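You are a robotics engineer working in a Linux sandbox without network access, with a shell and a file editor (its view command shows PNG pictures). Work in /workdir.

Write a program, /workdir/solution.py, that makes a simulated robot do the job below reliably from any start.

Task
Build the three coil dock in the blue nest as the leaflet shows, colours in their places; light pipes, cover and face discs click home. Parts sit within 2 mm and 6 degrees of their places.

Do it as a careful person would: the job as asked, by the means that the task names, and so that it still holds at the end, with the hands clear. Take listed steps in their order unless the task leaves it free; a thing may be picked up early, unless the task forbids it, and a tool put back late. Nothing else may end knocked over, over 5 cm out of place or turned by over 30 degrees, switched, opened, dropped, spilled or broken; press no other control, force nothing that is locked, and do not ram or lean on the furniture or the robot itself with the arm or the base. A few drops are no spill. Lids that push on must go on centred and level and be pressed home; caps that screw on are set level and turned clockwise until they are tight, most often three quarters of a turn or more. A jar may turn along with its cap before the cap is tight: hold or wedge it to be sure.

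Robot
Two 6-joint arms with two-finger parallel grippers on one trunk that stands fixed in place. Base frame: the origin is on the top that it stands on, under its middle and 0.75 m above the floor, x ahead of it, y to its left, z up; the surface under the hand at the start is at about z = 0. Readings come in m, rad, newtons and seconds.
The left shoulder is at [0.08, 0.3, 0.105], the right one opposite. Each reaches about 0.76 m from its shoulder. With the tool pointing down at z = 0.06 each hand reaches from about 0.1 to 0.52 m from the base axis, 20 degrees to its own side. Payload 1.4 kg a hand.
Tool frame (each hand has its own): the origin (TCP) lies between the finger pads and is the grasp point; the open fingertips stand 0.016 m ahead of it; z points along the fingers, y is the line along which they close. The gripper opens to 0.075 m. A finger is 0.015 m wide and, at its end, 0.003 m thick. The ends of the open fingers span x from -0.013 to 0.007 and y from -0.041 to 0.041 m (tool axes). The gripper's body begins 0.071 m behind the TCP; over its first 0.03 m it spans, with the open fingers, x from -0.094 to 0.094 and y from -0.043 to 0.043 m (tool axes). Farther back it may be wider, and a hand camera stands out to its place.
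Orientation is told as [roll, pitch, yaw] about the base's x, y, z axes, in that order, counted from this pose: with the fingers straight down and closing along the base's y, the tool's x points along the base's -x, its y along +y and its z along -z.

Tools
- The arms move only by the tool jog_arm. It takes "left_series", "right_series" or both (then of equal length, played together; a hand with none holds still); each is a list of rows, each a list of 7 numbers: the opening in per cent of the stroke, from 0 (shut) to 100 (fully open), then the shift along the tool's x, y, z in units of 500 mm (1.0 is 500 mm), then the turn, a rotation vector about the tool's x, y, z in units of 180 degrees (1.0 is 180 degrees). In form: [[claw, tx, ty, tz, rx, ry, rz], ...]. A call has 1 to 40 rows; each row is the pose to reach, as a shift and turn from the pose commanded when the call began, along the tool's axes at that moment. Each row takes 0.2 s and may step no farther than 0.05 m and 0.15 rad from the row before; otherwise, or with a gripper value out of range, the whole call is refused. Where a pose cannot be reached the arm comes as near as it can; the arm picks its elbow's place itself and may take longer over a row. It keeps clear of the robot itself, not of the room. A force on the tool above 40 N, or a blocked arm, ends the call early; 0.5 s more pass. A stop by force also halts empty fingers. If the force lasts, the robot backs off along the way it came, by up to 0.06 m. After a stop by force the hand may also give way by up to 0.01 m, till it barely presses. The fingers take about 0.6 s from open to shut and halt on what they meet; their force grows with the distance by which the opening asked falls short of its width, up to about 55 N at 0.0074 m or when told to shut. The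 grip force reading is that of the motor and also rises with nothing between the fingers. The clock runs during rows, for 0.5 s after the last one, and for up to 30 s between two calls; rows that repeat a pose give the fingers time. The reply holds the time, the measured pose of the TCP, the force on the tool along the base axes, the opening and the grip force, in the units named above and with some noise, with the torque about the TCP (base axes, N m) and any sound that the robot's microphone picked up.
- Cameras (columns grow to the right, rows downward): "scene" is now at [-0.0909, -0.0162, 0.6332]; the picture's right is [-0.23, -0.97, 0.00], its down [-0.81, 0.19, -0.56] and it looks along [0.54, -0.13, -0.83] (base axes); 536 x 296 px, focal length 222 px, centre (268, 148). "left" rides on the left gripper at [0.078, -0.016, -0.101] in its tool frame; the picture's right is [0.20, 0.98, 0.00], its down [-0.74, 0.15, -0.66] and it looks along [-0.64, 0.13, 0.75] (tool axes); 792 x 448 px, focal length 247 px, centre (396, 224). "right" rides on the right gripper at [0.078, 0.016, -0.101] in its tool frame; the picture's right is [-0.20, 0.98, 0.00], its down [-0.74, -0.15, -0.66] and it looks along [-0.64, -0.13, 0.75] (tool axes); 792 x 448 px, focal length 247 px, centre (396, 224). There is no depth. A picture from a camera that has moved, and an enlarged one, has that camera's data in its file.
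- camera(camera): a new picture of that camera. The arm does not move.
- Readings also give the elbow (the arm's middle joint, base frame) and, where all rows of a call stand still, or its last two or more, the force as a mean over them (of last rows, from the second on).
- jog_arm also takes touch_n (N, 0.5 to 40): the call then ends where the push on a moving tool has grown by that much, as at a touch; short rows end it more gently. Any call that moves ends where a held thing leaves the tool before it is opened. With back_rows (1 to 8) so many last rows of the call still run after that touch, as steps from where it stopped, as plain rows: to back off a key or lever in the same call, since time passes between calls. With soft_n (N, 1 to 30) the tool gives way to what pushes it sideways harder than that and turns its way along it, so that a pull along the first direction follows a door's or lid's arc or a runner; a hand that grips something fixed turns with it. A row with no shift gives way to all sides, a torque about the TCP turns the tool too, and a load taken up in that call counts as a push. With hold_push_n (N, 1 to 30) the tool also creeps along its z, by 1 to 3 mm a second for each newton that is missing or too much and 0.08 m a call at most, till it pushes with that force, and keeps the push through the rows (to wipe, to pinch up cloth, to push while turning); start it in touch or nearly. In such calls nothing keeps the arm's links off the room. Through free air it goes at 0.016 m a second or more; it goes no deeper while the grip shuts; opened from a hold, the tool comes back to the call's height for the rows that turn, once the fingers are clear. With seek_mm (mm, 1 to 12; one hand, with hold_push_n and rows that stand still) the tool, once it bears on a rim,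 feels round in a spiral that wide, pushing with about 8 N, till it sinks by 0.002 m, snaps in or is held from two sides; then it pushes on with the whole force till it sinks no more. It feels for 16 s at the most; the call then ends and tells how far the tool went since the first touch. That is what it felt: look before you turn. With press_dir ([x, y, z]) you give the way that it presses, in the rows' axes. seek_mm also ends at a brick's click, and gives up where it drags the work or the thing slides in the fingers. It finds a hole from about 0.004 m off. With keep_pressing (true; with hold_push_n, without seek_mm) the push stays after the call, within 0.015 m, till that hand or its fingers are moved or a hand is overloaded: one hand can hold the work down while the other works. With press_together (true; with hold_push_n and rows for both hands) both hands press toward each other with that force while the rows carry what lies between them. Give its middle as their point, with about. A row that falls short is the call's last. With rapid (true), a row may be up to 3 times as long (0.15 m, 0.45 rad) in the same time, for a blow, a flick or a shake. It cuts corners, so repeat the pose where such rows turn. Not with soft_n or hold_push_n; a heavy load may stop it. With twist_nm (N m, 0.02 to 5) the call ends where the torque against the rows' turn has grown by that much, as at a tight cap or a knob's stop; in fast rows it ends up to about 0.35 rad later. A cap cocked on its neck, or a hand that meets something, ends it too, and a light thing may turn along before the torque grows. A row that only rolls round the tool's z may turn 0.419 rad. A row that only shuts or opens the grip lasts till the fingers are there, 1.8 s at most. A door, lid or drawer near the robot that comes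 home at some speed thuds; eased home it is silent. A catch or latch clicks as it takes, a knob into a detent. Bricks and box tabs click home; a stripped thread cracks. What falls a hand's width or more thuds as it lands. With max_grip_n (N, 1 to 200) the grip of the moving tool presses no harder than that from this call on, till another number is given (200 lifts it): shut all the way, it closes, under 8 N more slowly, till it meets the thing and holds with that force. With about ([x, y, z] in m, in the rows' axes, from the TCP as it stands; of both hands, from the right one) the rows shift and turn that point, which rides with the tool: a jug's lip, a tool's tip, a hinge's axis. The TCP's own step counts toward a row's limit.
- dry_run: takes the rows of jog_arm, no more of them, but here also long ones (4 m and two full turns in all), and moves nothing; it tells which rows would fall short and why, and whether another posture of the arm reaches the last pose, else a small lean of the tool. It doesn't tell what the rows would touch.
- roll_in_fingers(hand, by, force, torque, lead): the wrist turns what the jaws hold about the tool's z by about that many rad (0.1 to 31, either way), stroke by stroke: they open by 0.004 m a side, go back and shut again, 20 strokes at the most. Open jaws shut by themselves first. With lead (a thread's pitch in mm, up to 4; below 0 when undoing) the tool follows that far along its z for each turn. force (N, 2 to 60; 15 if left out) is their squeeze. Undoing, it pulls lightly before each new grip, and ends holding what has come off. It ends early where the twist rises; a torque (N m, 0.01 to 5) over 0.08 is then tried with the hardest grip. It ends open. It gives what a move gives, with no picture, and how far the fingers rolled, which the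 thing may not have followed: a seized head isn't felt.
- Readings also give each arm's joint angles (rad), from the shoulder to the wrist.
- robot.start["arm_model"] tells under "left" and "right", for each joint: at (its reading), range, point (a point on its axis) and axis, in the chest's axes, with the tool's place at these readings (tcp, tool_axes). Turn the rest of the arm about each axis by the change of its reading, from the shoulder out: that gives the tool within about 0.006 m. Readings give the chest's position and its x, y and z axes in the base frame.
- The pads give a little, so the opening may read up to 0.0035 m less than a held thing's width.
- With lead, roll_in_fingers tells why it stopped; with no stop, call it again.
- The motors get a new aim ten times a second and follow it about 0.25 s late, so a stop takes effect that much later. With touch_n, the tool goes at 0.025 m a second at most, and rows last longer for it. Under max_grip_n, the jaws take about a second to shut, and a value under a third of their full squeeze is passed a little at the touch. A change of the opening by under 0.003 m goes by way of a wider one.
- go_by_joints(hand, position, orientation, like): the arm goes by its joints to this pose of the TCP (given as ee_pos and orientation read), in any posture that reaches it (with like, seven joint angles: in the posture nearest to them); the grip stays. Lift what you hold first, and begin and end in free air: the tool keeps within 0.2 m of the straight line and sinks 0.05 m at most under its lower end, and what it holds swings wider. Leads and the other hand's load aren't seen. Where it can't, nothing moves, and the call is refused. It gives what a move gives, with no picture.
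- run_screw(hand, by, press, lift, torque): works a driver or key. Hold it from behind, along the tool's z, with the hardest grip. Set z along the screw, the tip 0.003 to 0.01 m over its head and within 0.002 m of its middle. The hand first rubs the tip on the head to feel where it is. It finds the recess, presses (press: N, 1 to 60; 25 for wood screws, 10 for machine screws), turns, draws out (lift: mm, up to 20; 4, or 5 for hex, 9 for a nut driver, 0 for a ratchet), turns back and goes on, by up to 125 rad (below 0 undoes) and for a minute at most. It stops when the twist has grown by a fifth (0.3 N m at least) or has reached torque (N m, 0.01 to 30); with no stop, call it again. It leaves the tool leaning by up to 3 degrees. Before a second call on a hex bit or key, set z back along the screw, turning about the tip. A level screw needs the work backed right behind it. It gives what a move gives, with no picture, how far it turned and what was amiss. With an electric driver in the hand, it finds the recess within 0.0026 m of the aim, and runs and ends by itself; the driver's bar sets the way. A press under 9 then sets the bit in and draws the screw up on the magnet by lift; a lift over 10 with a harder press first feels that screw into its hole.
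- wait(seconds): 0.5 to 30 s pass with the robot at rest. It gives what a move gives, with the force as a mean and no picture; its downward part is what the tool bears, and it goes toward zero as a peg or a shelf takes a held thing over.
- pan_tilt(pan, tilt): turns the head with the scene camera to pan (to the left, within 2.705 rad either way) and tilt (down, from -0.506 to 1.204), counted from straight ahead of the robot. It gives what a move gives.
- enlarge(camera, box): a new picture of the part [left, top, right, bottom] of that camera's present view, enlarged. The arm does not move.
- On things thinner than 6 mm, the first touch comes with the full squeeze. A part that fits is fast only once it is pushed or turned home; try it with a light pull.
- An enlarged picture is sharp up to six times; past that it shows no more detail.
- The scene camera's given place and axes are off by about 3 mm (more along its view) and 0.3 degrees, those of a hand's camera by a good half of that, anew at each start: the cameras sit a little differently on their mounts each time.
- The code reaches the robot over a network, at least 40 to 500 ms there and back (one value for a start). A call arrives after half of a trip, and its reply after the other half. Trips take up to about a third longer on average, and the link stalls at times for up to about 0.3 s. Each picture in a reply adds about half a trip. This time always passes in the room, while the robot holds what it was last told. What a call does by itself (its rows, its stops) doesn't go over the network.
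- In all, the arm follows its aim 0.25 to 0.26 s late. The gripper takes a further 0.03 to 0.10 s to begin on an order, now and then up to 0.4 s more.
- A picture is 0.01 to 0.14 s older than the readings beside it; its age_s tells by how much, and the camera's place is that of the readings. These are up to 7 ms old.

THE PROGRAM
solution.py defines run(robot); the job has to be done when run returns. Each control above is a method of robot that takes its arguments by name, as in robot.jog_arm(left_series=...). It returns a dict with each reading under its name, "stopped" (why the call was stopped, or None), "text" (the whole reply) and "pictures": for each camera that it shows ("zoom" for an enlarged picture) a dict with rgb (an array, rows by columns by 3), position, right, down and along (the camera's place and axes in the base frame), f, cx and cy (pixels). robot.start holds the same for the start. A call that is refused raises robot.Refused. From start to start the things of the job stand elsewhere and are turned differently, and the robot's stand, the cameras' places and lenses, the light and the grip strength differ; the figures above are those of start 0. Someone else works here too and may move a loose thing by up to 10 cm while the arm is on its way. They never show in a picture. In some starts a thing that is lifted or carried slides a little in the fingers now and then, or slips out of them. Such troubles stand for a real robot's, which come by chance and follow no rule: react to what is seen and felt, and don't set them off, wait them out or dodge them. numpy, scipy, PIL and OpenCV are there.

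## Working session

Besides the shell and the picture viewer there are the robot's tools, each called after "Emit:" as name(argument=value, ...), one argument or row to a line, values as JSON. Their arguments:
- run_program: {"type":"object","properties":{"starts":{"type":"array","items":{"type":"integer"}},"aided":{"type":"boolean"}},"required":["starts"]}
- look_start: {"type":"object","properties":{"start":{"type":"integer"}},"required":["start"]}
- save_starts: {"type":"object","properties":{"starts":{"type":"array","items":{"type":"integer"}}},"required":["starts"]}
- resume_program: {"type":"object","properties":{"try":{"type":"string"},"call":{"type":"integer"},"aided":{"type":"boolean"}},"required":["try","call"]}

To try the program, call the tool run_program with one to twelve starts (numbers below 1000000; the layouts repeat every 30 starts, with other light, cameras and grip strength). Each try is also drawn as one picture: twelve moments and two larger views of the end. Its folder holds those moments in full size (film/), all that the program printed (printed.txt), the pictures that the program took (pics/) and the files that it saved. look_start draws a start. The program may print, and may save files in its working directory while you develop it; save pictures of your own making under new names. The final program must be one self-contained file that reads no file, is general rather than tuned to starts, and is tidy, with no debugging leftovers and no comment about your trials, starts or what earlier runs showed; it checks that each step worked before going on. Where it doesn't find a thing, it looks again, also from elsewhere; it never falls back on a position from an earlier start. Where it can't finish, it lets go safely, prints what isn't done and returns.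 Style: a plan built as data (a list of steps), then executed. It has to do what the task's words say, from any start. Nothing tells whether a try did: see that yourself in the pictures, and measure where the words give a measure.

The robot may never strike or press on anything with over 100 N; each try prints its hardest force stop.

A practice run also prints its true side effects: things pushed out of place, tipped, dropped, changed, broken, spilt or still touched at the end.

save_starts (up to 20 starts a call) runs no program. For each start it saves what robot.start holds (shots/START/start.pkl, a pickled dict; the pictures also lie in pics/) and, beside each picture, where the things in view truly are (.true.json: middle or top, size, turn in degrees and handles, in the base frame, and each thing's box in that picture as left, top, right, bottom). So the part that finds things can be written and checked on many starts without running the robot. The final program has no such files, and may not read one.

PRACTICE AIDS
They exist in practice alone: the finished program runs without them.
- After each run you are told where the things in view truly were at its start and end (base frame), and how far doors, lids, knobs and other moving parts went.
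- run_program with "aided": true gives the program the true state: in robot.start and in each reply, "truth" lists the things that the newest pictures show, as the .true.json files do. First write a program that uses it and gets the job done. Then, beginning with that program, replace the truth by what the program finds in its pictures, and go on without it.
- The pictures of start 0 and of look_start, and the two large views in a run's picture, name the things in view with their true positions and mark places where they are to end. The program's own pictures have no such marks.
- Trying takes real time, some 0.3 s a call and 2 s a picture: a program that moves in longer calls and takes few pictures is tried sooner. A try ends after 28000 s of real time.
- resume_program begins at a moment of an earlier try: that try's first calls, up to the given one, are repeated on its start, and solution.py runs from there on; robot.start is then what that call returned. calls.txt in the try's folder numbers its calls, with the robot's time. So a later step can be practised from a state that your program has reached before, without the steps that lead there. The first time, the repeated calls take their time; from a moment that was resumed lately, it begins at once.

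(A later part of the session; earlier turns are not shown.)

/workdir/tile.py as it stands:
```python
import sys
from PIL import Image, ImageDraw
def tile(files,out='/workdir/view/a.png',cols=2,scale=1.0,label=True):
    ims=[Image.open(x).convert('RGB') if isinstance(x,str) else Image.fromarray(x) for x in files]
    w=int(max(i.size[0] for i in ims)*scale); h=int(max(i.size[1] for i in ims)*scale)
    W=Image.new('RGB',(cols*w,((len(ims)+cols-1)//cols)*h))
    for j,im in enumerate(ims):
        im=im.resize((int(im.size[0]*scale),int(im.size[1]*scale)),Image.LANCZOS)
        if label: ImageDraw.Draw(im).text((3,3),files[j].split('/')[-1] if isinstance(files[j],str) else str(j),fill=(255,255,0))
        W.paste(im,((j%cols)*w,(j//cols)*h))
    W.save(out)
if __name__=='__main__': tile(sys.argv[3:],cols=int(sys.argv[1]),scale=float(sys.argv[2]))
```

```bash
cd /workdir && ls && wc -l src/*.py exp/*.py dev.py tile.py
```

```text
dev.py
exp
pics
runs
shots
solution.py
src
start0
tile.py
view
  100 src/00_head.py
  105 src/10_shape.py
  148 src/20_fit.py
   59 src/30_arm.py
  102 exp/base.py
   22 exp/cal1.py
   11 exp/cal2.py
   30 exp/cal3.py
   20 exp/cal4.py
   20 exp/e1.py
   26 exp/e2.py
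   38 exp/e3.py
   42 exp/fing.py
   16 exp/m1.py
    6 exp/m2.py
   16 exp/m3.py
   10 exp/m4.py
   32 exp/shapes.py
   20 exp/small.py
   57 dev.py
   12 tile.py
  892 total
```

```bash
cd /workdir && cat src/00_head.py src/10_shape.py src/20_fit.py src/30_arm.py
```

```text
"""Builds the three coil dock in the blue nest, in the order of its leaflet.

The head camera maps the bench. Every grasp and every placing is then aimed with the hand's own
camera, by fitting the known outline of the part, and of what it goes on, to enlarged pictures.
Lengths are in metres, except in the drawings of the parts, which are in millimetres.
"""
from collections import namedtuple

import cv2
import numpy as np
from scipy import ndimage
from scipy.spatial import ConvexHull
from scipy.spatial.transform import Rotation

MM = 1e-3
DEG = np.pi / 180
UP = np.array([0.0, 0.0, 1.0])


class Trouble(Exception):
    """A step did not work out as it should."""


# ---------------------------------------------------------------- poses

def turn(vector):
    return cv2.Rodrigues(np.asarray(vector, float))[0]


def turn_x(angle):
    return turn([angle, 0, 0])


def turn_y(angle):
    return turn([0, angle, 0])


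def turn_z(angle):
    return turn([0, 0, angle])


def turn_vector(rotation):
    return Rotation.from_matrix(rotation).as_rotvec()


def pose(rotation=None, position=(0, 0, 0)):
    out = np.eye(4)
    out[:3, 3] = position
    if rotation is not None:
        out[:3, :3] = rotation
    return out


def inverse(a):
    return pose(a[:3, :3].T, -a[:3, :3].T @ a[:3, 3])


def apply(a, points):
    return np.asarray(points) @ a[:3, :3].T + a[:3, 3]


def moved(a, step):
    """Pose a after a turn step[:3] and a shift step[3:], both in its own axes."""
    return a @ pose(turn(step[:3]), step[3:])


def step_between(a, b):
    d = inverse(a) @ b
    return np.r_[turn_vector(d[:3, :3]), d[:3, 3]]


def shifted(a, shift):
    return pose(a[:3, :3], a[:3, 3] + shift)


def level(x, y, z=0.0, yaw=0.0):
    return pose(turn_z(yaw), (x, y, z))


def yaw_of(a):
    return np.arctan2(a[1, 0], a[0, 0])


def angle_between(u, v):
    return np.arctan2(np.linalg.norm(np.cross(u, v)), np.dot(u, v))


def wrapped(angle, period=2 * np.pi):
    return (angle + period / 2) % period - period / 2


def skew(v):
    return np.array([[0, -v[2], v[1]], [v[2], 0, -v[0]], [-v[1], v[0], 0]])


def carry_steps(a):
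    """Matrix that takes a small step of frame X to the same motion as a step of frame X @ a."""
    back = a[:3, :3].T
    return np.block([[back, np.zeros((3, 3))], [-back @ skew(a[:3, 3]), back]])


# ---------------------------------------------------------------- outlines of things

BRIGHT = np.array([0.58, 0.58, 0.58])
DARK = -BRIGHT
PALE = np.array([1.0, -0.25, 0.1])
ORANGE = np.array([0.95, 0.15, -0.3])
BLUE = np.array([0.0, -0.55, 0.85])
GREEN = np.array([-0.3, 0.85, -0.5])
ANY = np.zeros(3)


class Shape:
    """Edges of a thing, and the solids that can hide edges. Drawn in millimetres.

    An edge's tint is the colour by which its inner side differs from its outer side.
    """

    def __init__(self):
        self.edges, self.shafts, self.hulls, self.drums = [], [], [], []

    def _edge(self, points, tangents, inward, tint):
        parts = np.broadcast_arrays(points * MM, tangents, inward, tint)
        self.edges.append(np.hstack(parts))

    def line(self, a, b, inward, tint=ANY, pitch=3.0):
        a, b = np.array(a, float), np.array(b, float)
        length = np.linalg.norm(b - a)
        count = max(2, int(length / pitch))
        share = (np.arange(count)[:, None] + 0.5) / count
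        self._edge(a + share * (b - a), (b - a) / length, np.array(inward, float), tint)

    def frame(self, x0, x1, y0, y1, z, tint=ANY, pitch=3.0, corner=0.5):
        self.line((x0 + corner, y0, z), (x1 - corner, y0, z), (0, 1, 0), tint, pitch)
        self.line((x0 + corner, y1, z), (x1 - corner, y1, z), (0, -1, 0), tint, pitch)
        self.line((x0, y0 + corner, z), (x0, y1 - corner, z), (1, 0, 0), tint, pitch)
        self.line((x1, y0 + corner, z), (x1, y1 - corner, z), (-1, 0, 0), tint, pitch)

    def ring(self, x, y, z, radius, tint=ANY, count=24):
        angle = np.arange(count) * 2 * np.pi / count
        out = np.c_[np.cos(angle), np.sin(angle), np.zeros(count)]
        self._edge((x, y, z) + radius * out, np.cross(UP, out), -out, tint)

    def box(self, x0, x1, y0, y1, z0, z1):
        normals = np.vstack([-np.eye(3), np.eye(3)])
        self.hulls.append(np.c_[normals, np.array([x0, y0, z0, -x1, -y1, -z1]) * MM])

    def hull(self, corners):
        self.hulls.append(ConvexHull(np.array(corners) * MM).equations)

    def drum(self, x, y, radius, z0, z1):
        self.drums.append(np.array([x, y, radius, z0, z1]) * MM)

    def shaft(self, x, y, radius, z0, z1, tint=ANY, count=8):
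        """An upright cylinder whose flanks are seen as edges."""
        self.shafts.append((np.array([x, y, radius, z0, z1]) * MM, tint, count))
        self.drum(x, y, radius, z0, z1)

    def add(self, other, x=0.0, z=0.0, edges=True):
        """Takes in another shape, set down at x and z (millimetres)."""
        shift = np.array([x, 0, z]) * MM
        round_shift = shift[[0, 1, 1, 2, 2]]
        self.hulls += [np.c_[h[:, :3], h[:, 3] - h[:, :3] @ shift] for h in other.hulls]
        self.drums += [drum + round_shift for drum in other.drums]
        if edges:
            self.edges += [edge + np.r_[shift, np.zeros(9)] for edge in other.edges]
            self.shafts += [(s + round_shift, tint, n) for s, tint, n in other.shafts]
        return self

    def samples(self, eye):
        """Rows of point, tangent, inward and tint, for the edges that show from the eye."""
        rows = list(self.edges)
        for (x, y, radius, z0, z1), tint, count in self.shafts:
            toward = eye[:2] - (x, y)
            if np.linalg.norm(toward) > 1.5 * radius:
                spread = np.arccos(radius / np.linalg.norm(toward))
                heights = z0 + (z1 - z0) * (np.arange(count)[:, None] + 0.5) / count
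                for angle in np.arctan2(toward[1], toward[0]) + np.array([-spread, spread]):
                    out = np.array([np.cos(angle), np.sin(angle), 0])
                    points = (x, y, 0) + radius * out + heights * UP
                    rows.append(np.hstack(np.broadcast_arrays(points, UP, -out, tint)))
        rows = np.vstack(rows)
        return rows[~self.hides(rows[:, :3], eye)]

    def hides(self, points, eye, grow=-0.2 * MM):
        """Which points have one of the solids between them and the eye."""
        ray = eye - points
        ray[np.abs(ray) < 1e-9] = 1e-9
        hidden = np.zeros(len(points), bool)
        for planes in self.hulls:
            rate = ray @ planes[:, :3].T
            crossing = (grow - planes[:, 3] - points @ planes[:, :3].T) / rate
            enter = np.where(rate < 0, crossing, 0).max(1, initial=0)
            hidden |= enter < np.where(rate > 0, crossing, 1).min(1, initial=1)
        flat = (ray[:, :2] ** 2).sum(1)
        for x, y, radius, z0, z1 in self.drums:
            offset = points[:, :2] - (x, y)
            middle = -(offset * ray[:, :2]).sum(1) / flat
            square = middle ** 2 - ((offset ** 2).sum(1) - (radius + grow) ** 2) / flat
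            half = np.sqrt(np.maximum(square, 0))
            a, b = (z0 - grow - points[:, 2]) / ray[:, 2], (z1 + grow - points[:, 2]) / ray[:, 2]
            enter = np.maximum(np.maximum(middle - half, np.minimum(a, b)), 0)
            hidden |= enter < np.minimum(np.minimum(middle + half, np.maximum(a, b)), 1)
        return hidden


# ---------------------------------------------------------------- fitting outlines to pictures

class Picture:
    def __init__(self, data):
        self.rgb = np.asarray(data["rgb"])
        self.image = self.rgb.astype(np.float32)
        self.f, self.centre = data["f"], np.array([data["cx"], data["cy"]])
        self.size = np.array(self.rgb.shape[1::-1])
        axes = np.c_[data["right"], data["down"], data["along"]]
        self.pose = pose(Rotation.from_matrix(axes).as_matrix(), data["position"])

    def project(self, points):
        """Pixels of points given in the camera's frame."""
        return self.centre + self.f * points[..., :2] / np.maximum(points[..., 2:], 1e-3)

    def inside(self, pixels, margin=3):
        return ((pixels >= margin) & (pixels <= self.size - margin)).all(-1)

    def colours(self, pixels, blur=0.0):
        image = cv2.GaussianBlur(self.image, (0, 0), blur) if blur > 0.4 else self.image
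        grid = (pixels - 0.5).astype(np.float32)
        return cv2.remap(image, grid[..., 0], grid[..., 1], cv2.INTER_LINEAR,
                         borderMode=cv2.BORDER_REPLICATE)


Fit = namedtuple("Fit", "pose information support count")


class Fitter:
    """Finds a shape's pose in the camera's frame from pictures taken from one place.

    Blinds are (shape, pose) pairs of other things that may stand in front of it.
    """

    def __init__(self, pictures, shape, blinds=()):
        self.pictures = sorted(pictures, key=lambda picture: -picture.f)
        self.shape, self.blinds = shape, blinds

    def seen(self, where):
        """Per picture, the visible edge samples that no sharper picture shows."""
        rows = self.shape.samples(inverse(where)[:3, 3])
        points = apply(where, rows[:, :3])
        free = points[:, 2] > 0.03
        for shape, place in self.blinds:
            back = inverse(place)
            free &= ~shape.hides(apply(back, points), back[:3, 3], grow=0.7 * MM)
        for picture in self.pictures:
            mine = free & picture.inside(picture.project(points), 5)
            free &= ~mine
            if mine.any():
                yield picture, rows[mine]

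    @staticmethod
    def outline(picture, rows, where):
        """Pixels, inward normals, and how far along these the pixels move per step of the pose."""
        points = apply(where, rows[:, :3])
        pixels = picture.project(points)
        along = picture.project(apply(where, rows[:, :3] + 1e-4 * rows[:, 3:6])) - pixels
        inward = picture.project(apply(where, rows[:, :3] + 1e-4 * rows[:, 6:9])) - pixels
        normals = along[:, ::-1] * (-1, 1) / (np.linalg.norm(along, axis=1, keepdims=True) + 1e-12)
        normals *= np.where((normals * inward).sum(1, keepdims=True) < 0, -1, 1)
        depth = points[:, 2:]
        pull = np.c_[normals, -(normals * points[:, :2] / depth).sum(1)] * picture.f / depth
        pull = pull @ where[:3, :3]
        return pixels, normals, np.c_[np.cross(rows[:, :3], pull), pull]

    @staticmethod
    def strengths(picture, rows, pixels, normals, offsets, blur):
        """How much like the expected edge the picture is at the offsets along each normal."""
        tangents = normals[:, ::-1] * (-1, 1)
        lines = pixels[:, None] + offsets[None, :, None] * normals[:, None]
        spread = max(1.5, 1.5 * blur)
        grid = np.concatenate([lines + k * spread * tangents[:, None] for k in (-1, 0, 1)], 1)
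        profile = picture.colours(grid, blur).reshape(len(rows), 3, len(offsets), 3).mean(1)
        rise = np.gradient(profile, offsets, axis=1) * max(1.0, 0.8 * blur)
        rise *= 100 / (60 + profile.mean(2, keepdims=True))
        tint = rows[:, None, 9:12]
        known = np.abs(tint).sum(2) > 0
        return np.where(known, np.maximum((rise * tint).sum(2), 0),
                        0.7 * np.linalg.norm(rise, axis=2)) * picture.inside(lines, 1)

    def search(self, where, steps, grain):
        """The best of many trial steps away from a pose, judged at a grain (metres)."""
        score = np.zeros(len(steps))
        trials = np.array([moved(where, step) for step in steps])
        for picture, rows in self.seen(where):
            rows = rows[::1 + len(rows) // 250]
            _, normals, _ = self.outline(picture, rows, where)
            blur = max(0.8, 0.6 * grain * picture.f / np.linalg.norm(where[:3, 3]))
            smooth = cv2.GaussianBlur(picture.image, (0, 0), blur)
            gain = 100 * max(1.0, 0.8 * blur) / (60 + smooth.mean(2, keepdims=True))
            slope_v, slope_u = (slope * gain for slope in np.gradient(smooth, axis=(0, 1)))
            points = np.einsum("kij,nj->kni", trials[:, :3, :3], rows[:, :3]) + trials[:, None, :3, 3]
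            pixels = picture.project(points)
            u, v = np.moveaxis(np.clip(pixels, 0, picture.size - 1).astype(int), -1, 0)
            rise = slope_u[v, u] * normals[:, :1] + slope_v[v, u] * normals[:, 1:]
            tint = rows[:, 9:12]
            strength = np.where(np.abs(tint).sum(1) > 0, np.maximum((rise * tint).sum(2), 0),
                                0.7 * np.linalg.norm(rise, axis=2))
            score += (strength / (strength + 5) * picture.inside(pixels, 0)).sum(1)
        return trials[score.argmax()]

    def matches(self, where, reach):
        """Per picture: samples, their pull on the pose, offsets to the edges and trust in these."""
        for picture, rows in self.seen(where):
            pixels, normals, pull = self.outline(picture, rows, where)
            sigma = max(0.9, reach * picture.f / np.linalg.norm(where[:3, 3]))
            offsets = np.linspace(-1, 1, 25) * (2.5 * sigma + 2)
            strength = self.strengths(picture, rows, pixels, normals, offsets, 0.3 * sigma)
            before, here, after = strength[:, :-2], strength[:, 1:-1], strength[:, 2:]
            peak = (here > before) & (here >= after)
            bend = np.minimum(before - 2 * here + after, -1e-6)
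            places = offsets[1:-1] + peak * 0.5 * (before - after) / bend * (offsets[1] - offsets[0])
            odds = peak * here ** 2 / (here ** 2 + 25) * np.sqrt(here / 10 + 0.2)
            odds = odds * np.exp(-0.5 * (places / sigma) ** 2)
            total = odds.sum(1)
            miss = (odds * places).sum(1) / (total + 1e-9)
            yield picture, rows, pull, miss, total / (total + 0.1), sigma

    def refine(self, guess, spread, reach=1.5 * MM, start=None):
        """Draws the outline onto the edges. Spread is the guess's covariance, in its own axes."""
        prior = np.linalg.inv(spread)
        where = guess if start is None else start
        information, support, count = np.zeros((6, 6)), 0.0, 0
        for width in np.r_[np.geomspace(reach, 0.2 * MM, 7), 0.2 * MM, 0.2 * MM]:
            information, drive, found, count = np.zeros((6, 6)), np.zeros(6), 0.0, 0
            for picture, rows, pull, miss, trust, sigma in self.matches(where, width):
                weight = trust / (sigma + 0.5) ** 2
                information += (pull * weight[:, None]).T @ pull
                drive += pull.T @ (weight * miss)
                found, count = found + trust.sum(), count + len(rows)
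            share = min(1.0, 120 / max(count, 1))
            information, support = information * share, found / max(count, 1)
            drive = drive * share - prior @ step_between(guess, where)
            where = moved(where, np.linalg.solve(information + prior, drive))
        return Fit(where, information, support, count)


def spread_of(tilt, yaw, across, height):
    return np.diag(np.square([tilt, tilt, yaw, across, across, height]))


def grid_steps(across, grain, yaws=(0.0,), heights=(0.0,)):
    shifts = np.arange(-round(across / grain), round(across / grain) + 1) * grain
    return [np.array([0, 0, yaw, x, y, z]) for yaw in yaws for z in heights
            for x in shifts for y in shifts if np.hypot(x, y) <= across + grain / 2]


# ---------------------------------------------------------------- the arms' kinematics

HANDS = ("left", "right")
SIDE = {"left": 1, "right": -1}
TOOL_DOWN = np.diag([-1.0, 1.0, -1.0])
UPPER_ARM, FOREARM, FOREARM_BEND, WRIST = 0.264, 0.2522, 0.2402, 0.074
WRIST_TO_TOOL = np.array([0.044, 0.0, 0.1664])
JOINT_LOW = np.array([-2.583, -1.535, 0.035, -1.535, 0.035, -2.059])
JOINT_HIGH = np.array([3.019, 2.059, 3.054, 1.535, 3.106, 2.059])


def column(hand):
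    return np.array([0.06, 0.3 * SIDE[hand], 0.105])


def linkage(hand, q):
    """The tool's pose, and each joint's axis and a point on it."""
    side = SIDE[hand]
    forearm = FOREARM * np.array([-np.sin(FOREARM_BEND), 0, np.cos(FOREARM_BEND)])
    chain = [(column(hand), (0, 0, -side), q[0]), ((0.02, 0, 0), (0, 1, 0), q[1]),
             ((0, 0, UPPER_ARM), (0, 1, 0), q[2]), (forearm, (0, 1, 0), q[3] - np.pi),
             ((0, 0, -WRIST), (side, 0, 0), q[4] - np.pi / 2), ((0, 0, 0), (0, 0, side), q[5])]
    frame, axes, points = np.eye(4), [], []
    for offset, axis, angle in chain:
        frame = frame @ pose(turn(angle * np.array(axis, float)), offset)
        axes.append(frame[:3, :3] @ axis)
        points.append(frame[:3, 3])
    return frame @ pose(TOOL_DOWN) @ pose(None, WRIST_TO_TOOL), np.array(axes), np.array(points)


def forward(hand, q):
    return linkage(hand, q)[0]


def joints_for(hand, tool):
    """Joint angles for a tool pose, elbow up; None if the arm is too short."""
    side, rotation = SIDE[hand], tool[:3, :3]
    wrist = tool[:3, 3] - rotation @ WRIST_TO_TOOL - column(hand)
    bearing = np.arctan2(wrist[1], wrist[0])
    local = turn_z(-bearing) @ rotation
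    swing, pitch = np.arcsin(local[1, 2]), np.arctan2(-local[0, 2], -local[2, 2])
    roll = yaw_of((turn_y(pitch) @ turn_x(swing) @ TOOL_DOWN).T @ local)
    out = np.hypot(wrist[0], wrist[1]) - 0.02 + WRIST * np.sin(pitch)
    rise = wrist[2] + WRIST * np.cos(pitch)
    cosine = (out ** 2 + rise ** 2 - UPPER_ARM ** 2 - FOREARM ** 2) / (2 * UPPER_ARM * FOREARM)
    if abs(cosine) > 1:
        return None
    bend = np.arccos(cosine)
    shoulder = np.arctan2(out, rise) - np.arctan2(FOREARM * np.sin(bend), UPPER_ARM + FOREARM * cosine)
    elbow = bend + FOREARM_BEND
    return np.array([-side * bearing, shoulder, elbow, pitch + np.pi - shoulder - elbow,
                     np.pi / 2 + side * swing, -side * roll])


def read_pose(reply, hand):
    rotation = Rotation.from_euler("xyz", reply[hand + "_orientation"]).as_matrix()
    return pose(rotation @ TOOL_DOWN, reply[hand + "_ee_pos"])
```

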